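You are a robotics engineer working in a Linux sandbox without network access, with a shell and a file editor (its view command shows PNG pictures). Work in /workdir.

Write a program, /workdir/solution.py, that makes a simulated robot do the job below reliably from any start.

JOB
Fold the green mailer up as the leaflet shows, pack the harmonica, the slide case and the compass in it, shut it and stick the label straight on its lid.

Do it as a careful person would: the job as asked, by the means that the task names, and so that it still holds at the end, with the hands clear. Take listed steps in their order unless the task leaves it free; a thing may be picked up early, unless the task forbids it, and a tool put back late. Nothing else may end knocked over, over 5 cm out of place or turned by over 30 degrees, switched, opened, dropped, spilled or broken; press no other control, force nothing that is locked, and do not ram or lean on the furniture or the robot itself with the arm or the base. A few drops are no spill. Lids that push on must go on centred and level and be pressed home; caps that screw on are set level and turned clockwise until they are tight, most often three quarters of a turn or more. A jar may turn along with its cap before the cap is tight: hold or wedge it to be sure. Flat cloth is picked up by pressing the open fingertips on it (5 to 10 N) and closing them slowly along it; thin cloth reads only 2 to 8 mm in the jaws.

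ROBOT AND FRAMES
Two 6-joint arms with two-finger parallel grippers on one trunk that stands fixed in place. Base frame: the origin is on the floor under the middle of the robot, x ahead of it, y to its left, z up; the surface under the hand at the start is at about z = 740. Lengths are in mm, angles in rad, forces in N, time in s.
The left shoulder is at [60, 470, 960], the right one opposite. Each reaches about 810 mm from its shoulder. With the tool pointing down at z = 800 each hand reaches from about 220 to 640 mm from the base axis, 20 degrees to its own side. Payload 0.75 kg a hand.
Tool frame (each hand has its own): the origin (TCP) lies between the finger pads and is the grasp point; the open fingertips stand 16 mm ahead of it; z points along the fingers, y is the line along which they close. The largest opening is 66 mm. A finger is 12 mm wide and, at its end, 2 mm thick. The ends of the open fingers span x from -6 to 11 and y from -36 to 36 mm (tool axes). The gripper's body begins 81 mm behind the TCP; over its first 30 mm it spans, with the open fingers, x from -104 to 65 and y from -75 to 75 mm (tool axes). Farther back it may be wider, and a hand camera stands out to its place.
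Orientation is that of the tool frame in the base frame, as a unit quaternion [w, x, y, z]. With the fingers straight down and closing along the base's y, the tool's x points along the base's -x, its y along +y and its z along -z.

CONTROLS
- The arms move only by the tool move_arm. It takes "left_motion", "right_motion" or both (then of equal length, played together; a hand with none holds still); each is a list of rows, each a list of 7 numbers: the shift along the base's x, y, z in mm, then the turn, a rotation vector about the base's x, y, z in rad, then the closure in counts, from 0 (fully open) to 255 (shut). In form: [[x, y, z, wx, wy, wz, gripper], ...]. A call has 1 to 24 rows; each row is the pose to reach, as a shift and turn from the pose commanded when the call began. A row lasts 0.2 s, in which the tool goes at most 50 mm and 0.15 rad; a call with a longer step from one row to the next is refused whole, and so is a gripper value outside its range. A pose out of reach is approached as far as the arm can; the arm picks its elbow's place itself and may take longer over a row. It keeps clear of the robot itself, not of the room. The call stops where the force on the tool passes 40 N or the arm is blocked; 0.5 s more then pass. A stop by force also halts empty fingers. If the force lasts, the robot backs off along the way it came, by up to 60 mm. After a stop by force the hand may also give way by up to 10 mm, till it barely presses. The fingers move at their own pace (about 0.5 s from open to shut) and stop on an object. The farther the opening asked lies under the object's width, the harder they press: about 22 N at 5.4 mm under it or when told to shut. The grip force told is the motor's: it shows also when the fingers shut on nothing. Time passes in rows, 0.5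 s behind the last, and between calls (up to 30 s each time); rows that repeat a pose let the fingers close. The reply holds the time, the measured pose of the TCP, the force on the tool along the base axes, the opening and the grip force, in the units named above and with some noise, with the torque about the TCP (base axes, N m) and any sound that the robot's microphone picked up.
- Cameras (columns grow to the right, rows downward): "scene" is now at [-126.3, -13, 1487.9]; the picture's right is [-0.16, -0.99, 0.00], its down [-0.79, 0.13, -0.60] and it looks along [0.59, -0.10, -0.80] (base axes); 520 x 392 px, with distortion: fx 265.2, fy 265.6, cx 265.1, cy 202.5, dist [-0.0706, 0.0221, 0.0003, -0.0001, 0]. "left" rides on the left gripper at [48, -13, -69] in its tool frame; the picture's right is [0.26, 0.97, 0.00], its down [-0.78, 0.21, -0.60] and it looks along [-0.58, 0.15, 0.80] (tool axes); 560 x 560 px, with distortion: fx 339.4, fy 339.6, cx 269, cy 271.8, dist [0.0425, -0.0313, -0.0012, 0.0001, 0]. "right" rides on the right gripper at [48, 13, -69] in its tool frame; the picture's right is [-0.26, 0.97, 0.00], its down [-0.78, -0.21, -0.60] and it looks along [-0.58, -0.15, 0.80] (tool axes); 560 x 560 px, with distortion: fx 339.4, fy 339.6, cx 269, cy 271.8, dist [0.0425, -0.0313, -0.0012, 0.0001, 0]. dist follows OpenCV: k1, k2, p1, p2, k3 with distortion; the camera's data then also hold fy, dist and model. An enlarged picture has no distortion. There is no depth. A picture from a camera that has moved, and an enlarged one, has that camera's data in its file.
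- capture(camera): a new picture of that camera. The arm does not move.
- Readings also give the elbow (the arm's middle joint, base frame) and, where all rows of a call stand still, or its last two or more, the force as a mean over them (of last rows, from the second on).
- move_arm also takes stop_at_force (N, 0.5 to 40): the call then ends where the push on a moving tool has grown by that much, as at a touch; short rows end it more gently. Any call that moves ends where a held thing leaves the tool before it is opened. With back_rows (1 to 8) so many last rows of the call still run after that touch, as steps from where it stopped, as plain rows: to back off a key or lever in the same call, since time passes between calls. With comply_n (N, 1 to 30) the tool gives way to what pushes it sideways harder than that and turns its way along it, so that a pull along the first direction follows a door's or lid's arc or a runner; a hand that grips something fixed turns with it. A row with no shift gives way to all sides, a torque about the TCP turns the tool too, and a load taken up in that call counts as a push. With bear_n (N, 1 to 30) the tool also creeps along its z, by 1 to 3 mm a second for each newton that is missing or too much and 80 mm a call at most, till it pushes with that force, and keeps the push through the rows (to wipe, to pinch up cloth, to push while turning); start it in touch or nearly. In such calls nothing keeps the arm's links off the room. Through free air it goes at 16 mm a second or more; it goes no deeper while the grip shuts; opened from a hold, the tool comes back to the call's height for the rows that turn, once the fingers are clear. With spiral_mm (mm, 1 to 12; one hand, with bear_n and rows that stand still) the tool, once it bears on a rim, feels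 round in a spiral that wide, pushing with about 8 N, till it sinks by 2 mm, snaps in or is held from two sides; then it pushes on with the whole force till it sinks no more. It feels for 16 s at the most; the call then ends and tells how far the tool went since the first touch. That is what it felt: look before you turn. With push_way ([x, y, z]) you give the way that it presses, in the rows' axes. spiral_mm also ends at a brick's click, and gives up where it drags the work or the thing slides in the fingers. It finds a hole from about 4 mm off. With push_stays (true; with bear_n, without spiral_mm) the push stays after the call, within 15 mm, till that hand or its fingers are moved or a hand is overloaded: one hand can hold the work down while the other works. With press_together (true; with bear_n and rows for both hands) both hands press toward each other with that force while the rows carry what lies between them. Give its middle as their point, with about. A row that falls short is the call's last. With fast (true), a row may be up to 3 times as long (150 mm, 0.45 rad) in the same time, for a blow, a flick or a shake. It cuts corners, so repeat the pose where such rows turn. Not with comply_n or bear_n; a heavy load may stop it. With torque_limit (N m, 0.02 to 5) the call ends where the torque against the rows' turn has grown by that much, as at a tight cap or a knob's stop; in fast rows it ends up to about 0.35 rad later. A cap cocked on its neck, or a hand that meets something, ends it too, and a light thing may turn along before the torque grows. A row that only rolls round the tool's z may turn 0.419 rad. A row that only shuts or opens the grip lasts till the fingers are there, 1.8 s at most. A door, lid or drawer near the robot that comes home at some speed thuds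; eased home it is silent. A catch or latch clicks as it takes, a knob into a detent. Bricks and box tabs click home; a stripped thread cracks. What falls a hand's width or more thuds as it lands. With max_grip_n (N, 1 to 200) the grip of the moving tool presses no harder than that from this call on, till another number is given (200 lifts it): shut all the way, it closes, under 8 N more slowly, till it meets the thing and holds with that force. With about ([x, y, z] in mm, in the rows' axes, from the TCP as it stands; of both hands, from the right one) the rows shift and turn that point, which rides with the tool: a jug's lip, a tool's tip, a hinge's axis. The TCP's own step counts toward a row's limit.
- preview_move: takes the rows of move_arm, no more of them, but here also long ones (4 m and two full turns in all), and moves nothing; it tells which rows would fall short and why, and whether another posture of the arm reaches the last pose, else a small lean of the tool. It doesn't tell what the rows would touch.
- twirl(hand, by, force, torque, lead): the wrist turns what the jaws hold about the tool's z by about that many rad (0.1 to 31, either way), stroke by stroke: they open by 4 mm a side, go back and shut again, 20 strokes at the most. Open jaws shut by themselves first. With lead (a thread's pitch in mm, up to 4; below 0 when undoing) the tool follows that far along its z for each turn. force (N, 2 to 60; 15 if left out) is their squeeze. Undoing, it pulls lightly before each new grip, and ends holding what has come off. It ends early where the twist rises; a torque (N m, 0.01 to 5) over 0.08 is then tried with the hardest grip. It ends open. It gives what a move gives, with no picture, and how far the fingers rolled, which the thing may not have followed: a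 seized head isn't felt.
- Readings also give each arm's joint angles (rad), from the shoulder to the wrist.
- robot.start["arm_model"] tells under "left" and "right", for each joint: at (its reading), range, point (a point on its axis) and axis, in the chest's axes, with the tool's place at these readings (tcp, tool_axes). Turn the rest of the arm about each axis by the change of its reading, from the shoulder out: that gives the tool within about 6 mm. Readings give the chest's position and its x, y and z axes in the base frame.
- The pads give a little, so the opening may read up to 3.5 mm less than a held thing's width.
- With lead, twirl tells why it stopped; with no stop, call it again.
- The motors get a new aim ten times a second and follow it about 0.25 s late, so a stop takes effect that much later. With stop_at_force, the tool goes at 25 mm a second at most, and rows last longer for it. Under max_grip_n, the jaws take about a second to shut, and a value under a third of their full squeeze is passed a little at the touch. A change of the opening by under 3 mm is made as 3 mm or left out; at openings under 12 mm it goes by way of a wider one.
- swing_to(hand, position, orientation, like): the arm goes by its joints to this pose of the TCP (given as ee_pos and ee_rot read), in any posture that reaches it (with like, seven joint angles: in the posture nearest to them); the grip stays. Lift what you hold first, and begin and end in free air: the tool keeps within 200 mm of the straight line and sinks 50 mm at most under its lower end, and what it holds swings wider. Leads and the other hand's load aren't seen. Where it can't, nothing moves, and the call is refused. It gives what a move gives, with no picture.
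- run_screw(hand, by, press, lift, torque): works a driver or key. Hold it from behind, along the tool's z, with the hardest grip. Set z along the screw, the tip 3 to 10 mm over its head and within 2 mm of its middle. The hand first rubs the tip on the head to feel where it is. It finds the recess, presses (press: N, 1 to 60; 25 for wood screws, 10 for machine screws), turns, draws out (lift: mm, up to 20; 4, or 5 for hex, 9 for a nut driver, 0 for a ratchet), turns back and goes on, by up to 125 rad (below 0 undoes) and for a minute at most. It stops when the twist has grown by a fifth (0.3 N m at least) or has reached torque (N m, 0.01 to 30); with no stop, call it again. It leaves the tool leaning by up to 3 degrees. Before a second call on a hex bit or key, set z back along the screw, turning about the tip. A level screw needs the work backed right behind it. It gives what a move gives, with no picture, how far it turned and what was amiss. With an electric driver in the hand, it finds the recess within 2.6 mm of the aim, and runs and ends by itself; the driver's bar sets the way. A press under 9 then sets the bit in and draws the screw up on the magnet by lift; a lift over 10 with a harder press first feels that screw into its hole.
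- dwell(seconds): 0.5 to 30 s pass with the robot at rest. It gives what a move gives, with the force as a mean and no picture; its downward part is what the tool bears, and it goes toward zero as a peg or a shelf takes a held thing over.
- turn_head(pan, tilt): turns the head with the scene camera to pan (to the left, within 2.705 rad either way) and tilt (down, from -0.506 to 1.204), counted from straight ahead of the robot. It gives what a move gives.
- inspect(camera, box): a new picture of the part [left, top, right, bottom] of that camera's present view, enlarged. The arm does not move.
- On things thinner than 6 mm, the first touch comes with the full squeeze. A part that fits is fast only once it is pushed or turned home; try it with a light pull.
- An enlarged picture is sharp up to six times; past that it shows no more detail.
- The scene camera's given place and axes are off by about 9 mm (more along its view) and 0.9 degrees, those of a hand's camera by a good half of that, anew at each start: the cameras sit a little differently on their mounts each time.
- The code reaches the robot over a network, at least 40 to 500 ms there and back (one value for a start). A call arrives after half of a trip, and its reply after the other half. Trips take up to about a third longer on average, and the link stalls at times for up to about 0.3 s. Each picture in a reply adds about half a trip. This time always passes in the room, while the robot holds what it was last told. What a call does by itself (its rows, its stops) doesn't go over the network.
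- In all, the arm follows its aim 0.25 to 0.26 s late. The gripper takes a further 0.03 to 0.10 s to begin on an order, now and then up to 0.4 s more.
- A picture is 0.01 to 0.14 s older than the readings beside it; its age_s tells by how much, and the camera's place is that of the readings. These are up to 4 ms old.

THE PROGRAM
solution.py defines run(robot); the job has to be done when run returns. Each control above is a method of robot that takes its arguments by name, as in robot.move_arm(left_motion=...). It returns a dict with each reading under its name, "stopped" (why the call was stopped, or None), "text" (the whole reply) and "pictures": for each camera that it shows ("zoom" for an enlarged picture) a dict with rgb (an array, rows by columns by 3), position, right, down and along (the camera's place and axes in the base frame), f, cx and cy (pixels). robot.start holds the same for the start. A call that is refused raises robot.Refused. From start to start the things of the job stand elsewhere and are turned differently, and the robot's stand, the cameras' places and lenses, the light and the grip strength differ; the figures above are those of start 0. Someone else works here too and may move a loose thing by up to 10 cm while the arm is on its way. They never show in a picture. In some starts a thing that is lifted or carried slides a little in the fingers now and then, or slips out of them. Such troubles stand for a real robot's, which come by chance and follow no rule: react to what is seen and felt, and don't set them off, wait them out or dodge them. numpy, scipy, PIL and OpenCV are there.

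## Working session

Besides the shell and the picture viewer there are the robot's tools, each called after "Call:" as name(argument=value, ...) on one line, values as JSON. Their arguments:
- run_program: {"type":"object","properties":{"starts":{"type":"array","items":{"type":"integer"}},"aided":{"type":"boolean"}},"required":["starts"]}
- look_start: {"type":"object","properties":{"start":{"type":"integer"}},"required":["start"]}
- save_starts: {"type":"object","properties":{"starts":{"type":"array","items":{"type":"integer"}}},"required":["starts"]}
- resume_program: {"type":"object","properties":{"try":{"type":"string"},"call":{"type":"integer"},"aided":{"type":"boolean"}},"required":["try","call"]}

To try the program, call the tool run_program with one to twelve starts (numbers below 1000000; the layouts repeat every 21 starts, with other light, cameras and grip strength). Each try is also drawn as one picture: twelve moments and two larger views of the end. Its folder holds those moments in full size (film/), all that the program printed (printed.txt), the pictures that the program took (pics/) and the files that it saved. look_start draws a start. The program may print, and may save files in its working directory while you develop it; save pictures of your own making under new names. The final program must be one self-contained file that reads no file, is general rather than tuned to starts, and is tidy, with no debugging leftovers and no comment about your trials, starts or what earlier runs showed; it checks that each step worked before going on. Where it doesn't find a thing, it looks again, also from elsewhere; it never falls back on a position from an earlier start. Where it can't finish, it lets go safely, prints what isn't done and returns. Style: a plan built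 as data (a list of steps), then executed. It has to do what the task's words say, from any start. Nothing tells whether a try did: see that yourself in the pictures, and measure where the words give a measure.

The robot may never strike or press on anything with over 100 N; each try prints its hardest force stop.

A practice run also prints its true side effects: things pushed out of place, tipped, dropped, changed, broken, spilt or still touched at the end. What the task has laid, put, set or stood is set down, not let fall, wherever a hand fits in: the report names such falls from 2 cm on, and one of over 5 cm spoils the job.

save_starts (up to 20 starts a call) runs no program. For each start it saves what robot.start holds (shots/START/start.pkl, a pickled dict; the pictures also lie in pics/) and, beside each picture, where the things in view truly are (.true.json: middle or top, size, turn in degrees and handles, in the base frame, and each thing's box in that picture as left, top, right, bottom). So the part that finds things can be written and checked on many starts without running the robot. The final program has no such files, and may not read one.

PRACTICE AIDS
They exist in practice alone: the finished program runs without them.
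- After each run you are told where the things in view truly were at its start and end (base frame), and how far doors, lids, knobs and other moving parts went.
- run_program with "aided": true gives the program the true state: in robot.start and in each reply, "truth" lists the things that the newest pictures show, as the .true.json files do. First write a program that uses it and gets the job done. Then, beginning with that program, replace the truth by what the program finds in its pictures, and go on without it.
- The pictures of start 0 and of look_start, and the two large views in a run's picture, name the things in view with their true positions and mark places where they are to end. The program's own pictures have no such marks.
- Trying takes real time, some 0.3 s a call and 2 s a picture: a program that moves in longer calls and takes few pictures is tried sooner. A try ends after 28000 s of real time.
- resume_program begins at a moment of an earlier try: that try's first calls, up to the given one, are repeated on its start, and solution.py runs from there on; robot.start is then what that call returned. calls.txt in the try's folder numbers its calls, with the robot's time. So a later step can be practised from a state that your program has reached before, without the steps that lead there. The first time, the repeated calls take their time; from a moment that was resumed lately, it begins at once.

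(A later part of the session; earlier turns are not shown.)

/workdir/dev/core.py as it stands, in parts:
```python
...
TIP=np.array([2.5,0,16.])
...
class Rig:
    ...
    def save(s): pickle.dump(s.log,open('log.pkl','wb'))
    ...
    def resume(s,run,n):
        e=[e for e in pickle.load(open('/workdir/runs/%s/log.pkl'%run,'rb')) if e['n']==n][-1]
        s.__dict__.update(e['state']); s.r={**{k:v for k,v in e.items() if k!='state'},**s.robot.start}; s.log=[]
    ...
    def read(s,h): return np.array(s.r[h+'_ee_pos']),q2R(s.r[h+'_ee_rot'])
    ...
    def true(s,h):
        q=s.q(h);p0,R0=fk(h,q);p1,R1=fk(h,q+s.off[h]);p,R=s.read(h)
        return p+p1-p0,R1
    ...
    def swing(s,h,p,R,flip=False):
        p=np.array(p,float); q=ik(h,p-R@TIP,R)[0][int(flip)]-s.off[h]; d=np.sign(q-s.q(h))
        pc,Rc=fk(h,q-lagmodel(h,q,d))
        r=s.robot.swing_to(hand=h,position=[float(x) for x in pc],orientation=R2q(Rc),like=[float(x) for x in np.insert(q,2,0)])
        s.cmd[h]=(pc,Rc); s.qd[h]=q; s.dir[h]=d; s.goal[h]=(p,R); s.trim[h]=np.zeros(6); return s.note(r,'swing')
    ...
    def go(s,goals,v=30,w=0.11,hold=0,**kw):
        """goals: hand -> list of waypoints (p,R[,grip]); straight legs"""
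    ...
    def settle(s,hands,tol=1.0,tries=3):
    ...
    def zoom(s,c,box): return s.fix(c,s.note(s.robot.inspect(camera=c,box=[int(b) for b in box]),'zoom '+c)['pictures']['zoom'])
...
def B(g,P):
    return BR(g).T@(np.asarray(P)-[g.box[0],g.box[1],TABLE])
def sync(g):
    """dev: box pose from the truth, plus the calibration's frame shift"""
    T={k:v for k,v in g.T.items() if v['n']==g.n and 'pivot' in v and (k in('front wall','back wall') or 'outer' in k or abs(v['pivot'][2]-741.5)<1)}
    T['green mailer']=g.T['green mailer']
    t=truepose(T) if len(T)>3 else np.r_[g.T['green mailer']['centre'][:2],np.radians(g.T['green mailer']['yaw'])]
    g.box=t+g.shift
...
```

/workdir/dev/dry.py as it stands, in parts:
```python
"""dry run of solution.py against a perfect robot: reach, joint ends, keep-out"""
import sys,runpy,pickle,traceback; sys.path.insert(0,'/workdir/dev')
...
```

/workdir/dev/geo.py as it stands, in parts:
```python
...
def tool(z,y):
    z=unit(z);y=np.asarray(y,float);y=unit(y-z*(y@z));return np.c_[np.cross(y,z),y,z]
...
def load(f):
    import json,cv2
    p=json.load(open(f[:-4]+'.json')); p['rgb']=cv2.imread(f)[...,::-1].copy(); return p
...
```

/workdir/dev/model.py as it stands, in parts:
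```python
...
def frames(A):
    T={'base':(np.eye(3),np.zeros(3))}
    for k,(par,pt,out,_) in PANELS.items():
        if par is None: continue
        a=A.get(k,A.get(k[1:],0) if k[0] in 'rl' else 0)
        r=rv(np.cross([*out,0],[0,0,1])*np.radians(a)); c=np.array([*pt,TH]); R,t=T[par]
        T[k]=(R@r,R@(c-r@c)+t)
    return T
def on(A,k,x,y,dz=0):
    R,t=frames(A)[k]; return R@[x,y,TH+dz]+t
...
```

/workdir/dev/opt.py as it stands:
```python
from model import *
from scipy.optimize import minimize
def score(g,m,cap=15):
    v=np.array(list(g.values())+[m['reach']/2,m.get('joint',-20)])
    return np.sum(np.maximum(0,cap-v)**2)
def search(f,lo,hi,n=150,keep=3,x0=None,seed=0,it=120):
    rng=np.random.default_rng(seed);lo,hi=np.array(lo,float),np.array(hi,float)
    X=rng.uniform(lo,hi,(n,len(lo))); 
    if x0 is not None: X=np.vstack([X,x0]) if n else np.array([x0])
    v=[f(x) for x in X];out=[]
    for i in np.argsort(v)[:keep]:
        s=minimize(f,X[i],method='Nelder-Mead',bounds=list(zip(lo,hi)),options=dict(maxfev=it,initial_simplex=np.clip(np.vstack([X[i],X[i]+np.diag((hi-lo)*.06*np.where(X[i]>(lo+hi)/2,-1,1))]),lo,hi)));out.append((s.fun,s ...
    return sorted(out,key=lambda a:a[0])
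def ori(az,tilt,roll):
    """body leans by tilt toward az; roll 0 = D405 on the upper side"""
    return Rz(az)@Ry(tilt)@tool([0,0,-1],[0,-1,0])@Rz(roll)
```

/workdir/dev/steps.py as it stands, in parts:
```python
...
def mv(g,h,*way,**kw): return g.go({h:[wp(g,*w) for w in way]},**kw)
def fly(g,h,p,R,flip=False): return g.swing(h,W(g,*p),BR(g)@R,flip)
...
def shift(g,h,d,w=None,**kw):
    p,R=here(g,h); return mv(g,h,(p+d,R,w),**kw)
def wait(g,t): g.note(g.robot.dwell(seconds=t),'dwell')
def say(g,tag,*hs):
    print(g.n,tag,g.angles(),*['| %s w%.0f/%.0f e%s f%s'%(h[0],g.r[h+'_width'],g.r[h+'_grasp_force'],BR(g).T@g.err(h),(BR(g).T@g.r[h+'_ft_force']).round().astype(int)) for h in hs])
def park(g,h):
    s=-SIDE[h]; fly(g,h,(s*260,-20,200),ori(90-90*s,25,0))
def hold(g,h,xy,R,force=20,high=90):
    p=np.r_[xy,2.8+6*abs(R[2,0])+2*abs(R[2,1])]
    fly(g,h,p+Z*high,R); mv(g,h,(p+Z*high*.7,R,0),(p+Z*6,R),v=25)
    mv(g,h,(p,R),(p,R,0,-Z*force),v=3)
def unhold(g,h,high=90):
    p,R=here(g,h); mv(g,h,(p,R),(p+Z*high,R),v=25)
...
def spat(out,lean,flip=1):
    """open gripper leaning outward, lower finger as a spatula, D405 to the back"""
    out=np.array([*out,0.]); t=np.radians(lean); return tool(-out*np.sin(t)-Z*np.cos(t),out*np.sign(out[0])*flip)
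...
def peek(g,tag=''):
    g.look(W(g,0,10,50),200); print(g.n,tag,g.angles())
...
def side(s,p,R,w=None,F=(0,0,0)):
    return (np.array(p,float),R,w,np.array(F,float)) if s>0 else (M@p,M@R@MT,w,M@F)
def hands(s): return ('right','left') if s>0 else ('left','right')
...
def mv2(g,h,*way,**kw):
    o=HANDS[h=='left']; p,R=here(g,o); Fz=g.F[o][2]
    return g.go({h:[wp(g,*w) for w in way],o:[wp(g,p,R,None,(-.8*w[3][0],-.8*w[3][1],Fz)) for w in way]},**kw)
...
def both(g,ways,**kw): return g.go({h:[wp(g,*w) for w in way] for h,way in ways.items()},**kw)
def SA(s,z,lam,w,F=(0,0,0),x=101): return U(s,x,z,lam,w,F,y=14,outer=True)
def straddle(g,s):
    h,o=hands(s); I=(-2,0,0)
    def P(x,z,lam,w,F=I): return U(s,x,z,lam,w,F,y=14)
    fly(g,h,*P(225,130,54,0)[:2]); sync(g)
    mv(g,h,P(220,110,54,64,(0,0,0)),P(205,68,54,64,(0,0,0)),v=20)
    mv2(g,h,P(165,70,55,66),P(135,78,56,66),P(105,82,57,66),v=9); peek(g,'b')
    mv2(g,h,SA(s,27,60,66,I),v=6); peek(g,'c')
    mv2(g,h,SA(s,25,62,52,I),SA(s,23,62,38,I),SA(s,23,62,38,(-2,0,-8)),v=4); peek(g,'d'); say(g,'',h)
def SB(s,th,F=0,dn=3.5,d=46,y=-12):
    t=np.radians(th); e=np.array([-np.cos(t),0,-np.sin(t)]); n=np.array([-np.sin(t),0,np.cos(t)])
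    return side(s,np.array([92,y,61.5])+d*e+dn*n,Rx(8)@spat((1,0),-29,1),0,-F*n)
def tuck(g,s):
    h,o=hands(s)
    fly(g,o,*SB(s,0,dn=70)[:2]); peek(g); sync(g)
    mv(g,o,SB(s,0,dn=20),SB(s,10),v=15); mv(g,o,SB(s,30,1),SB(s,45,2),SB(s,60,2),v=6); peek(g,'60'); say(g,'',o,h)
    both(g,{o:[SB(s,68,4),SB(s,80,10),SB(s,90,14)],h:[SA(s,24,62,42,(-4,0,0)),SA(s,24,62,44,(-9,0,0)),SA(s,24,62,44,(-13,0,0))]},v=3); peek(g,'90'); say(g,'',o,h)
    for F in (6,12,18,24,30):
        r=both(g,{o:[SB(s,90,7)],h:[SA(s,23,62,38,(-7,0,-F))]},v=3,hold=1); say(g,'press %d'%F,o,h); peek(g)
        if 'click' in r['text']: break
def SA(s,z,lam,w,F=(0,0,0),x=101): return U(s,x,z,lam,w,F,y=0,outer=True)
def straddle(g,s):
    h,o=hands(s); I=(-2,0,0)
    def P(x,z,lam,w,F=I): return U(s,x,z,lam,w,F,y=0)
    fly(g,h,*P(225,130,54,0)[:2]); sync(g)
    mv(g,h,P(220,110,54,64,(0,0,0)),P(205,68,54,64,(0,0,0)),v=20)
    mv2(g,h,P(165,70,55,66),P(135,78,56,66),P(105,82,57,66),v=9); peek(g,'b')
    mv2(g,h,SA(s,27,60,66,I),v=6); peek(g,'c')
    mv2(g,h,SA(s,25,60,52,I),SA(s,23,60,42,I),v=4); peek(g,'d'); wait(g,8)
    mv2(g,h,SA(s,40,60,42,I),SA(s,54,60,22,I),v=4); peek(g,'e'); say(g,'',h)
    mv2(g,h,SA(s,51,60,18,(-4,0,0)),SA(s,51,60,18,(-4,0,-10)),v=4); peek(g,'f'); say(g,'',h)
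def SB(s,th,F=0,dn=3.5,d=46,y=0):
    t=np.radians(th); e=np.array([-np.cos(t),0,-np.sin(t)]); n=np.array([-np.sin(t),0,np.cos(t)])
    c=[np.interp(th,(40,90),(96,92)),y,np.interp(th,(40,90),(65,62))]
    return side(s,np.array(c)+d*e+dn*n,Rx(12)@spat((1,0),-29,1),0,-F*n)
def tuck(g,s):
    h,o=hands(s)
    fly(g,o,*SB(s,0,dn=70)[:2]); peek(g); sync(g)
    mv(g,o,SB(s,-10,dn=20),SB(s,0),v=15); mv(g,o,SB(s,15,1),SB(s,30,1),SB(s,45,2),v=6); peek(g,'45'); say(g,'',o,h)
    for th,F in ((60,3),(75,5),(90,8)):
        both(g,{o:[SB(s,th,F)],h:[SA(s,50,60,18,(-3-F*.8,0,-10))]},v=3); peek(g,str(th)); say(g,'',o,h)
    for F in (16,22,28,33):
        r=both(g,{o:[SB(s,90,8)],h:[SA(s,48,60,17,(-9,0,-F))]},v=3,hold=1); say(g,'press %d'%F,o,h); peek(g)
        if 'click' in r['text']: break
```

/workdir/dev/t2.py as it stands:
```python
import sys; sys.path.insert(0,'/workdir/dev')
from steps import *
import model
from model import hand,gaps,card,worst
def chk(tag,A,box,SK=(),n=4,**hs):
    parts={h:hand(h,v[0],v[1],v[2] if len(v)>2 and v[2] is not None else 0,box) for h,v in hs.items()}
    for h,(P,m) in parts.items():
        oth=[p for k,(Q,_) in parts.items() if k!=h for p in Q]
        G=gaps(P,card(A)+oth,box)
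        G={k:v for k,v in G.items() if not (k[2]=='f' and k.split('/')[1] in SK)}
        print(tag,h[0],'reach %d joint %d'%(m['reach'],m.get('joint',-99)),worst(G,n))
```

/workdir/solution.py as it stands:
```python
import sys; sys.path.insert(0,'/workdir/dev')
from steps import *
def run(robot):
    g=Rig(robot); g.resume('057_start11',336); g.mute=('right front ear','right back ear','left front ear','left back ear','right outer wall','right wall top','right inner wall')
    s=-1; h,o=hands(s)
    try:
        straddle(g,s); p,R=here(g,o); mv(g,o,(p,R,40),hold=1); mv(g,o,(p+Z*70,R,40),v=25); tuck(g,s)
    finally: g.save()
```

```bash
cd /workdir; ls runs/059_start11/pics/*zoom.png | tail -14 | tr '\n' ' '; python - <<'E'
import cv2,glob,numpy as np
fs=sorted(glob.glob('runs/059_start11/pics/*zoom.png'))[-14:]
ims=[cv2.imread(fs[i]) for i in (3,4,6,8,9,13)]
print(ims[0].shape)
ims=[cv2.resize(im[110:330,20:280],None,fx=1.3,fy=1.3,interpolation=cv2.INTER_CUBIC) for im in ims]
cv2.imwrite('pics/a.png',np.vstack([np.hstack(ims[:3]),np.hstack(ims[3:])]))
E
```

```text
runs/059_start11/pics/419_zoom.png runs/059_start11/pics/421_zoom.png runs/059_start11/pics/423_zoom.png runs/059_start11/pics/426_zoom.png runs/059_start11/pics/428_zoom.png runs/059_start11/pics/432_zoom.png runs/059_start11/pics/435_zoom.png runs/059_start11/pics/437_zoom.png runs/059_start11/pics/439_zoom.png runs/059_start11/pics/441_zoom.png runs/059_start11/pics/443_zoom.png runs/059_start11/pics/445_zoom.png runs/059_start11/pics/448_zoom.png runs/059_start11/pics/450_zoom.png (392, 520, 3)
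```

View /workdir/pics/a.png

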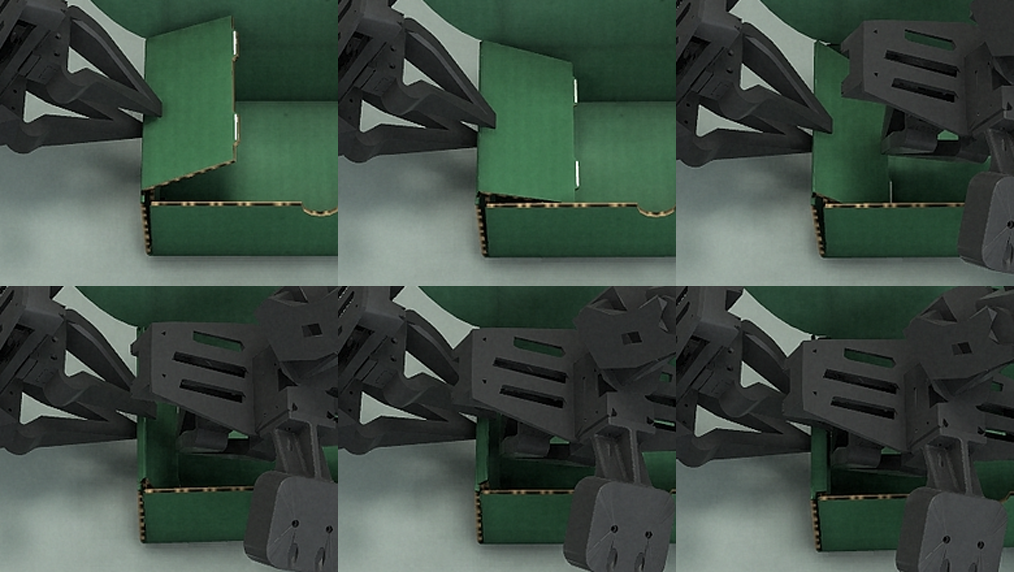

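```bash
cd /workdir
python - <<'E'
s=open('dev/steps.py').read()
s=s.replace("""    mv2(g,h,SA(s,51,60,18,(-4,0,0)),SA(s,51,60,18,(-4,0,-10)),v=4); peek(g,'f'); say(g,'',h)
""","""    clamp(g,s)
def clamp(g,s):
    h,o=hands(s)
    mv2(g,h,SA(s,58,60,13,(-4,0,0)),SA(s,55,60,10,(-4,0,-10)),v=4); peek(g,'f'); say(g,'',h)
""").replace("SA(s,50,60,18,(-3-F*.8,0,-10))","SA(s,53,60,10,(-3-F*.8,0,-10))").replace("SA(s,48,60,17,(-9,0,-F))","SA(s,51,60,10,(-9,0,-F))")
open('dev/steps.py','w').write(s)
s=open('solution.py').read().replace("'057_start11',336","'059_start11',347").replace("straddle(g,s);","clamp(g,s);")
open('solution.py','w').write(s)
E
```

```text
(no output)
```

Call:
resume_program(try="059_start11", call=347, aided=true)

```text
start 11: the program ran to its end; ended at 1014 s after 23 calls; force stops 0; side effects: ml box left side is still touched; ml box left roll is still touched; ml box left inner is still touched; picture: runs/060_start11/film.png
truly, at the start (base frame, mm): green mailer middle [356.0, -4.0, 741.0], turned -90.0 degrees; harmonica middle [379.0, -297.0, 757.0], turned 5.0 degrees; green mailer inside top [360.0, -4.0, 743.0], turned -90.0 degrees; slide case middle [365.0, -468.0, 756.0], turned 6.0 degrees; compass middle [402.0, -382.0, 756.0], turned -18.0 degrees; label middle [367.0, 372.0, 815.0], turned -97.0 degrees; green mailer front wall middle [271.0, -4.0, 741.0], turned to 0.0 degrees (shut 90.0, open 0.0); green mailer left front ear middle [272.0, 116.0, 741.0], turned to -0.0 degrees (shut 90.0, open 0.0); green mailer left outer wall middle [357.0, 123.0, 741.0], turned to -0.0 degrees (shut 90.0, open 0.0); green mailer right front ear middle [271.0, -123.0, 741.0], turned to -0.0 degrees (shut 90.0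, open 0.0); green mailer back wall middle [442.0, -5.0, 741.0], turned to -0.0 degrees (shut 90.0, open 0.0); green mailer right outer wall middle [355.0, -132.0, 741.0], turned to -0.0 degrees (shut 90.0, open 0.0); green mailer left wall top middle [357.0, 156.0, 741.0], turned to 0.0 degrees (shut 90.0, open 0.0); green mailer left back ear middle [441.0, 115.0, 741.0], turned to 0.0 degrees (shut 90.0, open 0.0); green mailer right wall top middle [355.0, -164.0, 741.0], turned to 0.0 degrees (shut 90.0, open 0.0); green mailer left inner wall middle [357.0, 187.0, 741.0], turned to 0.0 degrees (shut 90.0, open 0.0)
truly, at the end (base frame, mm): green mailer middle [363.0, -64.0, 742.0], turned -89.0 degrees; harmonica middle [378.0, -297.0, 757.0], turned 5.0 degrees; green mailer inside top [367.0, -64.0, 743.0], turned -89.0 degrees; slide case middle [365.0, -468.0, 756.0], turned 6.0 degrees; compass middle [402.0, -382.0, 756.0], turned -18.0 degrees; label middle [367.0, 372.0, 815.0], turned -97.0 degrees; green mailer left inner wall middle [362.0, 27.0, 772.0], turned to 99.3 degrees (shut 90.0, open 0.0); green mailer left wall top middle [362.0, 31.0, 800.0], turned to 81.1 degrees (shut 90.0, open 0.0); green mailer left outer wall middle [362.0, 34.0, 771.0], turned to 89.7 degrees (shut 90.0, open 0.0); green mailer left front ear middle [330.0, 30.0, 769.0], turned to 89.5 degrees (shut 90.0, open 0.0); green mailer left back ear middle [393.0, 31.0, 769.0], turned to 89.5 degrees (shut 90.0, open 0.0); green mailer left lid wing middle [417.0, 45.0, 855.0], turned to -1.1 degrees (shut 90.0, open 0.0); green mailer front wall middle [306.0, -65.0, 770.0], turned to 89.3 degrees (shut 90.0, open 0.0); green mailer back wall middle [419.0, -64.0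, 771.0], turned to 90.7 degrees (shut 90.0, open 0.0); green mailer lid middle [418.0, -64.0, 854.0], turned to -0.2 degrees (shut 90.0, open 0.0); green mailer right inner wall middle [364.0, -156.0, 772.0], turned to 99.7 degrees (shut 90.0, open 0.0)
truly, parts that move: green mailer front wall turns from 90 (shut) to 0 (open) degrees: 0 at the start, 0 to 89.3 on the way, 89.3 at the end; green mailer left front ear turns from 90 (shut) to 0 (open) degrees: -0 at the start, -0 to 91.8 on the way, 89.5 at the end; green mailer left outer wall turns from 90 (shut) to 0 (open) degrees: -0 at the start, -0 to 90.6 on the way, 89.7 at the end; green mailer right front ear turns from 90 (shut) to 0 (open) degrees: -0 at the start, -0 to 90 on the way, 89.5 at the end; green mailer back wall turns from 90 (shut) to 0 (open) degrees: -0 at the start, -0 to 90.7 on the way, 90.7 at the end; green mailer right outer wall turns from 90 (shut) to 0 (open) degrees: -0 at the start, -0 to 90.4 on the way, 89.6 at the end; green mailer left wall top turns from 90 (shut) to 0 (open) degrees: 0 at the start, 0 to 81.1 on the way, 81.1 at the end; green mailer left back ear turns from 90 (shut) to 0 (open) degrees: 0 at the start, 0 to 90.2 on the way, 89.5 at the end
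349 f box 366,-67,742,-90/0 lo=89 lt=9 li=86
349  box 366,-67,742,-90/0 lo=89 lt=9 li=86 | l w13/6 e[ 2.  -2.9  2.5] f[ 1  3 12]
353  box 366,-67,741,-90/0 F=88 lo=88 B=91 lt=11 li=95
356 45 box 366,-67,742,-90/0 F=88 lo=87 B=91 lt=12 li=125
356  box 366,-67,742,-90/0 F=88 lo=87 B=91 lt=12 li=125 | r w0/0 e[-0.9  0.  -1. ] f[ 6 -3  4] | l w13/6 e[ 0.3 -2.8 -0.1] f[-1  2 12]
358 60 box 366,-67,742,-90/1 F=88 lo=90 B=91 lt=10 li=141
358  box 366,-67,742,-90/1 F=88 lo=90 B=91 lt=10 li=141 | r w0/0 e[-1.5 -0.2 -0.6] f[10 -4  4] | l w14/7 e[ 2.3 -3.6  1.5] f[-4  0 10]
360 75 box 366,-66,741,-90/0 F=88 lo=90 B=91 lt=30 li=133
360  box 366,-66,741,-90/0 F=88 lo=90 B=91 lt=30 li=133 | r w0/0 e[0.3 0.1 0.9] f[16 -6  6] | l w14/10 e[ 2.6 -3.6  1. ] f[-9 -3 11]
362 90 box 365,-66,742,-90/0 F=88 lo=90 B=91 lt=53 li=124
362  box 365,-66,742,-90/0 F=88 lo=90 B=91 lt=53 li=124 | r w0/0 e[ 0.9  0.1 -0. ] f[18 -3  4] | l w14/9 e[ 2.7 -3.5  1.2] f[-10  -1   4]
363 press 16 box 365,-67,741,-90/0 F=88 lo=90 B=91 lt=60 li=120 | r w0/0 e[-1.2 -0.9 -1.1] f[15 -3  1] | l w14/10 e[ 3.  -4.8  2.1] f[-2  6 18]
364  box 365,-66,741,-90/0 F=88 lo=90 B=91 lt=60 li=119
365 press 22 box 364,-65,741,-90/0 F=88 lo=90 B=91 lt=68 li=112 | r w0/0 e[-2.4 -2.5 -2.1] f[13 -1  1] | l w15/13 e[ 2.  -6.2  0.8] f[-5  3 22]
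366  box 364,-65,741,-89/0 F=88 lo=90 B=91 lt=69 li=111
367 press 28 box 363,-65,742,-89/0 F=88 lo=90 B=91 lt=76 li=104 | r w0/0 e[-3.1 -3.3 -2.7] f[ 8  1 -2] | l w16/15 e[ 1.  -7.  -0.2] f[-4  4 26]
368  box 363,-65,742,-89/0 F=88 lo=90 B=91 lt=77 li=104
  [369] heard: click, click
369 press 33 box 363,-65,742,-89/0 F=89 lo=90 B=91 lt=80 li=100 | r w0/0 e[-3.4 -3.7 -3.2] f[ 7  1 -3] | l w16/16 e[ 0.7 -7.6 -0.8] f[ 2  7 30]
370  box 363,-64,742,-89/0 F=89 lo=90 B=91 lt=81 li=100
```

```bash
cd /workdir
python - <<'E'
s=open('dev/steps.py').read()
s=s.replace("def SB(s,th,F=0,dn=3.5,d=46,y=0):","def SB(s,th,F=0,dn=3.5,d=46,y=0,down=0):").replace("Rx(12)@spat((1,0),-29,1),0,-F*n)","Rx(12)@spat((1,0),-29,1),0,-F*n-Z*down)")
s=s.replace("r=both(g,{o:[SB(s,90,8)],h:[SA(s,51,60,10,(-9,0,-F))]}","r=both(g,{o:[SB(s,90,8,d=48,down=6)],h:[SA(s,51,60,10,(-9,0,-F))]}")
open('dev/steps.py','w').write(s)
E
cat > solution.py <<'E'
import sys; sys.path.insert(0,'/workdir/dev')
from steps import *
def run(robot):
    g=Rig(robot); g.resume('037_start11',228); g.mute=('right front ear','right back ear','left front ear','left back ear')
    s=1; h,o=hands(s)
    try:
        shift(g,h,Z*60+[20,0,0])
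        straddle(g,s); unhold(g,o,110); tuck(g,s)
    finally: g.save()
E
python dev/dry.py
```

```text
dry done
```

Call:
resume_program(try="037_start11", call=228, aided=true)

```text
start 11: the program ran to its end; ended at 800 s after 34 calls; force stops 0; side effects: ml box is still touched; ml box right front ear is still touched; picture: runs/061_start11/film.png
truly, at the start (base frame, mm): green mailer middle [356.0, -4.0, 741.0], turned -90.0 degrees; harmonica middle [379.0, -297.0, 757.0], turned 5.0 degrees; green mailer inside top [360.0, -4.0, 743.0], turned -90.0 degrees; slide case middle [365.0, -468.0, 756.0], turned 6.0 degrees; compass middle [402.0, -382.0, 756.0], turned -18.0 degrees; label middle [367.0, 372.0, 815.0], turned -97.0 degrees; green mailer front wall middle [271.0, -4.0, 741.0], turned to 0.0 degrees (shut 90.0, open 0.0); green mailer left front ear middle [272.0, 116.0, 741.0], turned to -0.0 degrees (shut 90.0, open 0.0); green mailer left outer wall middle [357.0, 123.0, 741.0], turned to -0.0 degrees (shut 90.0, open 0.0); green mailer right front ear middle [271.0, -123.0, 741.0], turned to -0.0 degrees (shut 90.0, open 0.0); green mailer back wall middle [442.0, -5.0, 741.0], turned to -0.0 degrees (shut 90.0, open 0.0); green mailer right outer wall middle [355.0, -132.0, 741.0], turned to -0.0 degrees (shut 90.0, open 0.0); green mailer left wall top middle [357.0, 156.0, 741.0], turned to 0.0 degrees (shut 90.0, open 0.0); green mailer left back ear middle [441.0, 115.0, 741.0], turned to 0.0 degrees (shut 90.0, open 0.0); green mailer right wall top middle [355.0, -164.0, 741.0], turned to 0.0 degrees (shut 90.0, open 0.0); green mailer left inner wall middle [357.0, 187.0, 741.0], turned to 0.0 degrees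 (shut 90.0, open 0.0)
truly, at the end (base frame, mm): green mailer middle [360.0, 12.0, 742.0], turned -100.0 degrees; harmonica middle [378.0, -297.0, 757.0], turned 5.0 degrees; green mailer inside top [364.0, 11.0, 744.0], turned -100.0 degrees; slide case middle [365.0, -468.0, 756.0], turned 6.0 degrees; compass middle [402.0, -382.0, 756.0], turned -18.0 degrees; label middle [367.0, 372.0, 815.0], turned -97.0 degrees; green mailer right outer wall middle [338.0, -114.0, 741.0], turned to 0.5 degrees (shut 90.0, open 0.0); green mailer right front ear middle [307.0, -89.0, 768.0], turned to 57.7 degrees (shut 90.0, open 0.0); green mailer right back ear middle [380.0, -92.0, 774.0], turned to 81.3 degrees (shut 90.0, open 0.0); green mailer right wall top middle [332.0, -146.0, 742.0], turned to 6.7 degrees (shut 90.0, open 0.0); green mailer right inner wall middle [327.0, -176.0, 747.0], turned to 1.9 degrees (shut 90.0, open 0.0); green mailer front wall middle [305.0, 21.0, 771.0], turned to 92.6 degrees (shut 90.0, open 0.0); green mailer right lid wing middle [422.0, -110.0, 852.0], turned to -1.3 degrees (shut 90.0, open 0.0); green mailer back wall middle [422.0, 1.0, 771.0], turned to 77.4 degrees (shut 90.0, open 0.0); green mailer lid middle [440.0, -3.0, 852.0], turned to -0.8 degrees (shut 90.0, open 0.0); green mailer left front ear middle [347.0, 116.0, 770.0], turned to 77.3 degrees (shut 90.0, open 0.0)
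truly, parts that move: green mailer front wall turns from 90 (shut) to 0 (open) degrees: 0 at the start, 0 to 144 on the way, 92.6 at the end; green mailer left front ear turns from 90 (shut) to 0 (open) degrees: -0 at the start, -20 to 130.3 on the way, 77.3 at the end; green mailer left outer wall turns from 90 (shut) to 0 (open) degrees: -0 at the start, -0 to 0.7 on the way, 0.3 at the end; green mailer right front ear turns from 90 (shut) to 0 (open) degrees: -0 at the start, -20 to 134.6 on the way, 57.7 at the end; green mailer back wall turns from 90 (shut) to 0 (open) degrees: -0 at the start, -0 to 139.8 on the way, 77.4 at the end; green mailer right outer wall turns from 90 (shut) to 0 (open) degrees: -0 at the start, -0 to 0.9 on the way, 0.5 at the end; green mailer left wall top turns from 90 (shut) to 0 (open) degrees: 0 at the start, 0 to 0.2 on the way, 0.1 at the end; green mailer left back ear turns from 90 (shut) to 0 (open) degrees: 0 at the start, -1.3 to 129.3 on the way, 76.5 at the end
233 b box 368,15,741,-94/0 F=85 B=78 rt=7
235 c box 368,15,741,-94/0 F=85 B=78 rt=7
237 d box 368,14,741,-94/0 F=88 B=78 rt=7
240 e box 368,14,741,-95/0 F=84 B=78 rt=7
240  box 368,14,741,-95/0 F=84 B=78 rt=7 | r w22/0 e[-2.  -3.2 -1.4] f[-3  4 -6]
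242 f box 366,11,741,-95/0 F=89 B=78 rt=7
242  box 366,11,741,-95/0 F=89 B=78 rt=7 | r w10/0 e[ 3.2 -7.2 -8.9] f[0 2 4]
245  box 365,11,741,-96/0 F=91 B=78 rt=7
248 45 box 365,11,741,-96/0 F=92 B=78 rt=7
248  box 365,11,741,-96/0 F=92 B=78 rt=7 | l w0/2 e[ 1.2 -2.1 -1.3] f[-5 -3  3] | r w10/0 e[  5.   -8.3 -12.3] f[0 1 3]
250 60 box 363,11,741,-97/0 F=92 B=78 rt=7
250  box 363,11,741,-97/0 F=92 B=78 rt=7 | l w0/2 e[ 3.1 -4.5 -1.1] f[-5 -5  2] | r w10/0 e[  2.6  -8.  -10.2] f[-3  5 -4]
252 75 box 361,11,741,-98/0 F=90 B=78 rt=7
252  box 361,11,741,-98/0 F=90 B=78 rt=7 | l w0/2 e[ 7.4 -6.7  0.7] f[-7 -4  2] | r w10/0 e[ -0.3 -11.1  -9.1] f[ 2  0 -3]
254 90 box 361,12,741,-98/0 F=85 B=78 rt=7
254  box 361,12,741,-98/0 F=85 B=78 rt=7 | l w0/2 e[ 7.8 -7.5  3.5] f[-15  -5   4] | r w9/0 e[-0.8 -8.9 -8. ] f[ 8 -1 -4]
255 press 16 box 359,12,741,-99/0 F=85 B=78 rt=7 | l w0/2 e[  5.  -18.1  -8.6] f[-4 -3  2] | r w10/0 e[  1.8 -15.2 -18.4] f[0 3 2]
256  box 359,12,741,-99/0 F=85 B=78 rt=7
257 press 22 box 359,12,741,-99/0 F=88 B=78 rt=7 | l w0/2 e[  4.9 -18.3  -8.7] f[-5 -3  5] | r w10/0 e[  5.1 -15.3 -21.4] f[0 3 4]
258  box 359,12,741,-99/0 F=88 B=78 rt=7
259 press 28 box 360,12,742,-100/0 F=92 B=77 rt=7 | l w0/2 e[  5.1 -18.5  -8.7] f[-5 -3  5] | r w10/0 e[ 10.2 -16.6 -27.9] f[0 6 4]
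260  box 360,12,742,-100/0 F=92 B=77 rt=7
261 press 33 box 360,12,742,-100/1 F=93 B=77 rt=7 | l w0/2 e[  5.3 -18.6  -8.8] f[-5 -3  6] | r w12/3 e[ 12.6 -17.9 -30.8] f[2 4 9]
262  box 360,12,742,-100/1 F=93 B=77 rt=7
```

```bash
cd /workdir
cat >> dev/steps.py <<'E'
def WP(s,a,e=34,dn=-4,d=(0,0,0),F=0):
    az=-16+32*(150-a)/160; n=frames({'B':90,'rw':a})['rw'][0][:,2]
    return side(s,on({'B':90,'rw':a},'rw',87+e,160,dn)+d,ori(az,55,0),0,F*n)
def wing(g,s,top=150):
    h=hands(s)[0]
    fly(g,h,*WP(s,-10,45,-14,(60,0,60))[:2]); mv(g,h,WP(s,-10,45,-14,(40,0,30)),WP(s,-10,36,-14),v=25)
    for k in range(3):
        mv2(g,h,*[WP(s,a,F=3) for a in np.linspace(k*top/3,(k+1)*top/3,4)],v=9); peek(g,'wing'); say(g,'',h)
    wait(g,16)
    mv(g,h,*[WP(s,a) for a in np.linspace(top,90,4)],WP(s,80,34,-14),WP(s,80,34,-14,(55,0,40)),v=14); peek(g,'wing done')
E
cat > dev/t1.py <<'E'
from t2 import *
D={'F':90,'B':90,'fe':90,'be':90,'o':90,'t':80,'i':100}
for box in((363,-65,-np.pi/2),(363,0,-np.pi/2)):
 for s in (1,-1):
  h,o=hands(s); c='rl'[s<0]; d='lr'[s<0]
  for a in (0,90,150):
    A={**D,c+'w':a,d+'w':90}
    chk('s%d a%d'%(s,a),A,box,SK=(c+'w','base'),n=3,**{o:side(s,(-10,0,4),ori(240,20,148),0),h:WP(s,a)})
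E
python dev/t1.py
```

```text
s1 a0 l reach 52 joint 15 l:f-/F=4 l:f+/F=5 l:rail/F=12
s1 a0 r reach 173 joint 38 r:f+/L=25 r:f-/L=25 r:f+/ri=39
s1 a90 l reach 52 joint 15 l:f-/F=4 l:f+/F=5 l:rail/F=12
s1 a90 r reach 252 joint 39 r:f-/L=21 r:f-/T=29 r:f+/L=31
s1 a150 l reach 52 joint 15 l:f-/F=4 l:f+/F=5 l:rail/F=12
s1 a150 r reach 254 joint 37 r:f-/L=7 r:f-/T=12 r:f+/L=18
s-1 a0 r reach 165 joint 33 r:f+/F=4 r:f-/F=5 r:rail/F=12
s-1 a0 l reach 121 joint 30 l:f+/L=25 l:f-/L=25 l:f+/li=39
s-1 a90 r reach 165 joint 33 r:f+/F=4 r:f-/F=5 r:rail/F=12
s-1 a90 l reach 182 joint 39 l:f+/L=21 l:f+/T=29 l:f-/L=31
s-1 a150 r reach 165 joint 33 r:f+/F=4 r:f-/F=5 r:rail/F=12
s-1 a150 l reach 172 joint 37 l:f+/L=7 l:f+/T=12 l:f-/L=18
s1 a0 l reach 109 joint 25 l:f-/F=4 l:f+/F=5 l:rail/F=12
s1 a0 r reach 151 joint 35 r:f+/L=25 r:f-/L=25 r:f+/ri=39
s1 a90 l reach 109 joint 25 l:f-/F=4 l:f+/F=5 l:rail/F=12
s1 a90 r reach 221 joint 44 r:f-/L=21 r:f-/T=29 r:f+/L=31
s1 a150 l reach 109 joint 25 l:f-/F=4 l:f+/F=5 l:rail/F=12
s1 a150 r reach 216 joint 42 r:f-/L=7 r:f-/T=12 r:f+/L=18
s-1 a0 r reach 109 joint 25 r:f+/F=4 r:f-/F=5 r:rail/F=12
s-1 a0 l reach 151 joint 35 l:f+/L=25 l:f-/L=25 l:f+/li=39
s-1 a90 r reach 109 joint 25 r:f+/F=4 r:f-/F=5 r:rail/F=12
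s-1 a90 l reach 221 joint 44 l:f+/L=21 l:f+/T=29 l:f-/L=31
s-1 a150 r reach 109 joint 25 r:f+/F=4 r:f-/F=5 r:rail/F=12
s-1 a150 l reach 216 joint 42 l:f+/L=7 l:f+/T=12 l:f-/L=18
```

```bash
cd /workdir; python - <<'E'
import json,glob
for s in range(20):
    T=json.load(open('shots/%d/pics/000_scene.true.json'%s)) if glob.glob('shots/%d/pics/000_scene.true.json'%s) else None
    if T is None: print(glob.glob('shots/%d/*'%s),glob.glob('shots/%d/pics/*'%s)); break
    T=T if isinstance(T,list) else T['things']
    if s==0: print([t for t in T if 'mailer' not in t['name']])
    print(s,*['%s %s %d'%(t['name'][:4],[int(v) for v in t['centre'][:2]],t['yaw']) for t in T if 'mailer' not in t['name']])
E
```

```text
[{'name': 'harmonica', 'centre': [482.0, -531.0, 757.0], 'size': [100.0, 27.0, 18.0], 'yaw': -179.0, 'tilt': 0, 'foot_top_z': [748.0, 766.0], 'box': [362, 166, 379, 187]}, {'name': 'slide case', 'centre': [508.0, -362.0, 756.0], 'size': [54.0, 54.0, 17.0], 'yaw': -178.0, 'tilt': 0, 'foot_top_z': [748.0, 765.0], 'box': [317, 168, 335, 183]}, {'name': 'compass', 'centre': [465.0, -445.0, 756.0], 'size': [50.0, 50.0, 16.0], 'yaw': 158.0, 'tilt': 0, 'foot_top_z': [748.0, 764.0], 'box': [344, 176, 357, 189]}, {'name': 'label', 'centre': [400.0, 259.0, 815.0], 'size': [50.0, 76.0, 0.0], 'yaw': -92.0, 'tilt': 0, 'foot_top_z': [815.0, 816.0], 'box': [140, 199, 159, 220]}]
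0 harm [482, -531] -179 slid [508, -362] -178 comp [465, -445] 158 labe [400, 259] -92
1 harm [454, -462] -168 slid [447, -291] -167 comp [421, -381] 169 labe [363, 381] -98
2 harm [458, -453] -136 slid [362, -311] -135 comp [387, -401] -159 keep [402, -388] -139
3 harm [459, -432] 110 slid [628, -401] 111 comp [535, -388] 87 labe [419, 265] -90 keep [541, -407] 107
4 harm [443, -455] 157 slid [535, -311] 158 comp [462, -370] 134 labe [338, 381] -100
5 harm [285, -373] 53 slid [402, -498] 54 comp [363, -412] 30 labe [343, 278] -92 keep [350, -428] 50
6 harm [502, -326] -57 slid [346, -395] -56 comp [439, -386] -80 labe [358, 344] -56 keep [429, -369] -60
7 harm [600, -446] -82 slid [429, -440] -81 comp [517, -473] -105 labe [359, 285] -89
8 harm [530, -332] -2 slid [495, -499] -1 comp [542, -418] -25 labe [357, 317] -99
9 harm [543, -371] -60 slid [383, -432] -59 comp [477, -428] -83 labe [396, 296] -65 keep [468, -410] -63
10 harm [580, -503] -156 slid [539, -336] -155 comp [531, -430] -179 labe [452, 373] -104
11 harm [379, -297] 5 slid [365, -468] 6 comp [402, -382] -18 labe [367, 372] -97
12 harm [370, -379] 87 slid [537, -418] 88 comp [457, -368] 64 labe [355, 336] -85
13 harm [419, -392] -82 slid [248, -388] -81 comp [336, -420] -105 labe [370, 364] -105 keep [334, -400] -85
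14 harm [521, -322] 28 slid [575, -485] 29 comp [575, -391] 5 labe [415, 301] -103 keep [557, -399] 25
15 harm [364, -354] 82 slid [527, -406] 83 comp [452, -351] 59 labe [365, 407] -98 keep [448, -370] 79
16 harm [626, -477] -138 slid [534, -333] -137 comp [557, -424] -161 labe [403, 354] -85 keep [572, -411] -141
17 harm [305, -449] 168 slid [368, -289] 169 comp [307, -361] 145 labe [348, 353] -55 keep [327, -366] 165
18 harm [383, -520] 172 slid [436, -357] 173 comp [380, -432] 149 labe [363, 324] -82 keep [400, -436] 169
19 harm [491, -302] -5 slid [448, -468] -4 comp [500, -389] -28 labe [339, 392] -100
```

View /workdir/shots/11/pics/000_scene.png

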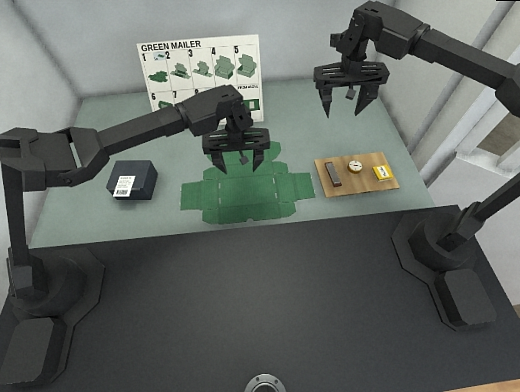

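```bash
cd /workdir; cat >> dev/steps.py <<'E'
def margin(g,h,p,R):
    q,d=ik(h,p-R@TIP,R)
    return -99 if q is None else min(np.degrees(np.minimum(q[0]-LO,HI-q[0]).min()),(595-d)/2)
def pack(g,name,xy,Rp,width,turns):
    h='right'; g.zoom('scene',[270,110,470,260]); t=g.T[name]; c=np.array([*t['centre'][:2],748+6.])
    Rs=[Rz(t['yaw']+a)@Rp for a in turns]; R=max(Rs,key=lambda R:min(margin(g,h,c+Z*z,R) for z in (0,90)))
    g.swing(h,c+Z*110,R); g.go({h:[(c+Z*80,R,0),(c+Z*30,R,0)]},v=25); g.settle([h]); g.go({h:(c,R,0)},v=10); g.settle([h])
    g.go({h:(c,R,255)},hold=3,max_grip_n=12); say(g,'pick',h)
    g.go({h:(c+Z*130,R,255)},v=25); p=np.array([*xy,2.8+6+1.5])
    fly(g,h,p+[0,-25,120],Rp); mv(g,h,(p+[0,-8,70],Rp),(p+Z*15,Rp),v=15); g.settle([h]); peek(g); mv(g,h,(p,Rp),v=5); say(g,'down',h)
    mv(g,h,(p,Rp,width+6),hold=2); mv(g,h,(p+Z*30,Rp),(p+[0,-25,120],Rp),v=20); peek(g); print(name,B(g,g.T[name]['centre']),g.T[name]['yaw'],g.T[name]['tilt'])
RH=Rx(6)@tool([0,0,-1],[0,-1,0]); RC=Rx(10)@spat((1,0),0,1)
def nudge(g):
    h='right'; R=Rx(22)@spat((1,0),0,1)
    fly(g,h,(0,-55,120),R); mv(g,h,((0,-50,100),R,40),((0,-36,25),Rx(0)@spat((1,0),0,1)),v=20)
E
cat > dev/t1.py <<'E'
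from t2 import *
A={'F':90,'B':90,'fe':90,'be':90,'o':90,'t':80,'i':100,'w':90}
for box in((363,-65,-np.pi/2),):
    for y in (-8,-12): 
      for t in (3,6):
        chk('harm %d %d'%(y,t),A,box,SK=('base',),right=((0,y,10),Rx(t)@tool([0,0,-1],[0,-1,0]),33))
    chk('case',A,box,SK=('base',),right=((-32,-13,10),RC,60))
    chk('comp',A,box,SK=('base',),right=((33,-13,10),RC,56))
    for y,t in ((-30,0),(-30,-5),(-20,5),(0,15),(20,25)):
        chk('push %d %d'%(y,t),A,box,SK=('base',),right=((0,y,10),Rx(t)@spat((1,0),0,1),40))
E
python dev/t1.py
```

```text
harm -8 3 r reach 98 joint 26 r:d405/lw=0 r:rail/L=0 r:f+/F=6 r:brk/lw=15
harm -8 6 r reach 104 joint 27 r:rail/L=-1 r:f+/F=3 r:d405/lw=4 r:brk/lw=15
harm -12 3 r reach 100 joint 26 r:rail/L=-1 r:d405/lw=3 r:f+/F=3 r:brk/lw=15
harm -12 6 r reach 107 joint 27 r:f+/F=0 r:rail/L=2 r:d405/lw=8 r:brk/lw=15
case r reach 91 joint 24 r:f+/F=4 r:f-/F=4 r:f-/li=5 r:f-/lt=6
comp r reach 146 joint 33 r:f+/F=4 r:f-/F=4 r:f+/ri=6 r:f+/rt=7
push -30 0 r reach 107 joint 28 r:f+/F=1 r:f-/F=1 r:rail/rw=19 r:rail/lw=19
push -30 -5 r reach 97 joint 26 r:f+/F=5 r:f-/F=5 r:rail/rw=10 r:rail/lw=10
push -20 5 r reach 112 joint 28 r:f+/F=4 r:f-/F=4 r:rail/rw=17 r:rail/lw=17
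push 0 15 r reach 121 joint 29 r:f+/F=9 r:f-/F=9 r:rail/rw=14 r:rail/lw=14
push 20 25 r reach 129 joint 28 r:rail/rw=11 r:rail/lw=11 r:f+/F=15 r:f-/F=15
```

```bash
cd /workdir; python - <<'E'
s=open('dev/steps.py').read()
s=s[:s.index('def pack(g,name')]+'''def pack(g,name,p,R0,tilt,tilt0,width,turns):
    h='right'; g.zoom('scene',[270,110,470,260]); t=g.T[name]; c=np.array([*t['centre'][:2],748+6.]); Rp=Rx(tilt)@R0
    Rs=[Rz(t['yaw']+a)@Rx(tilt0)@R0 for a in turns]; R=max(Rs,key=lambda R:min(margin(g,h,c+Z*z,R) for z in (0,90)))
    g.swing(h,c+Z*110,R); g.go({h:[(c+Z*80,R,0),(c+Z*30,R,0)]},v=25); g.settle([h]); g.go({h:(c,R,0)},v=10); g.settle([h])
    g.go({h:(c,R,255)},hold=3,max_grip_n=12); say(g,'pick',h)
    g.go({h:(c+Z*130,R,255)},v=25); p=np.array(p,float); up=-Rp[:,2]
    fly(g,h,p+up*125,Rp); mv(g,h,(p+up*15,Rp),v=15); g.settle([h]); peek(g); mv(g,h,(p,Rp),v=5); say(g,'down',h)
    mv(g,h,(p,Rp,width+6),hold=2); mv(g,h,(p+up*125,Rp),v=20); peek(g); print(name,B(g,g.T[name]['centre']),g.T[name]['yaw'],g.T[name]['tilt'])
RH=tool([0,0,-1],[0,-1,0]); RC=spat((1,0),0,1)
def packall(g):
    pack(g,'harmonica',(0,30,16),RH,30,0,27,(0,180))
    pack(g,'slide case',(-30,-12,10),RC,10,10,54,(0,90,180,270))
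    pack(g,'compass',(34,-12,10),RC,10,10,50,range(0,360,30))
'''
open('dev/steps.py','w').write(s)
E
cat > dev/t1.py <<'E'
from t2 import *
A={'F':90,'B':90,'fe':90,'be':90,'o':90,'t':80,'i':100,'w':90}
for box in((363,-65,-np.pi/2),(363,0,-np.pi/2)):
  for RR in (RH,Rz(180)@RH):
    for u in (0,30,125):
        R=Rx(30)@RR; chk('harm %d'%u,A,box,SK=('base',),right=(np.array((0,30,16))-R[:,2]*u,R,33))
E
python dev/t1.py
cat > solution.py <<'E'
import sys; sys.path.insert(0,'/workdir/dev')
from steps import *
def run(robot):
    g=Rig(robot); g.resume('060_start11',370); g.mute=('right front ear','right back ear','left front ear','left back ear','right outer wall','right wall top','right inner wall','left outer wall','left wall top','left inner wall','front wall','back wall')
    s=-1; h,o=hands(s)
    try:
        both(g,{o:[SB(s,90,0),SB(s,70),SB(s,20,dn=30)],h:[SA(s,55,60,10),SA(s,62,60,10,x=108),SA(s,90,60,10,x=150)]},v=15); peek(g,'free')
        for s in (-1,1):
            h,o=hands(s); park(g,h); sync(g)
            p,R,*_=side(s,(-10,8,0),ori(240,20,148)); hold(g,o,p[:2],R,18,110)
            wing(g,s); unhold(g,o,110)
        park(g,'left'); park(g,'right'); peek(g); sync(g); packall(g)
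    finally: g.save()
E
python dev/dry.py
```

```text
harm 0 r reach 129 joint 28 r:f+/F=6 r:rail/L=8 r:f-/B=9 r:d405/lw=10
harm 30 r reach 136 joint 32 r:f+/F=12 r:d405/lw=20 r:rail/L=23 r:rail/T=23
harm 125 r reach 146 joint 44 r:rail/robot=34
harm 0 r reach 133 joint -2 r:f-/F=6 r:rail/L=8 r:f+/B=9 r:d405/rw=10
harm 30 r reach 140 joint -3 r:f-/F=12 r:d405/rw=20 r:rail/L=23 r:rail/T=23
harm 125 r reach 151 joint -4 r:rail/robot=34
harm 0 r reach 71 joint 19 r:f+/F=6 r:rail/L=8 r:f-/B=9 r:d405/lw=10
harm 30 r reach 77 joint 23 r:f+/F=12 r:d405/lw=20 r:rail/L=23 r:rail/T=23
harm 125 r reach 87 joint 34 r:rail/robot=34
harm 0 r reach 75 joint -2 r:f-/F=6 r:rail/L=8 r:f+/B=9 r:d405/rw=10
harm 30 r reach 82 joint -2 r:f-/F=12 r:d405/rw=20 r:rail/L=23 r:rail/T=23
harm 125 r reach 91 joint -1 r:rail/robot=34
harmonica [229.1  15.7  17. ] 5.0 0
slide case [400.2   3.4  16. ] 6.0 0
compass [314.  40.  16.] -18.0 0
dry done
```

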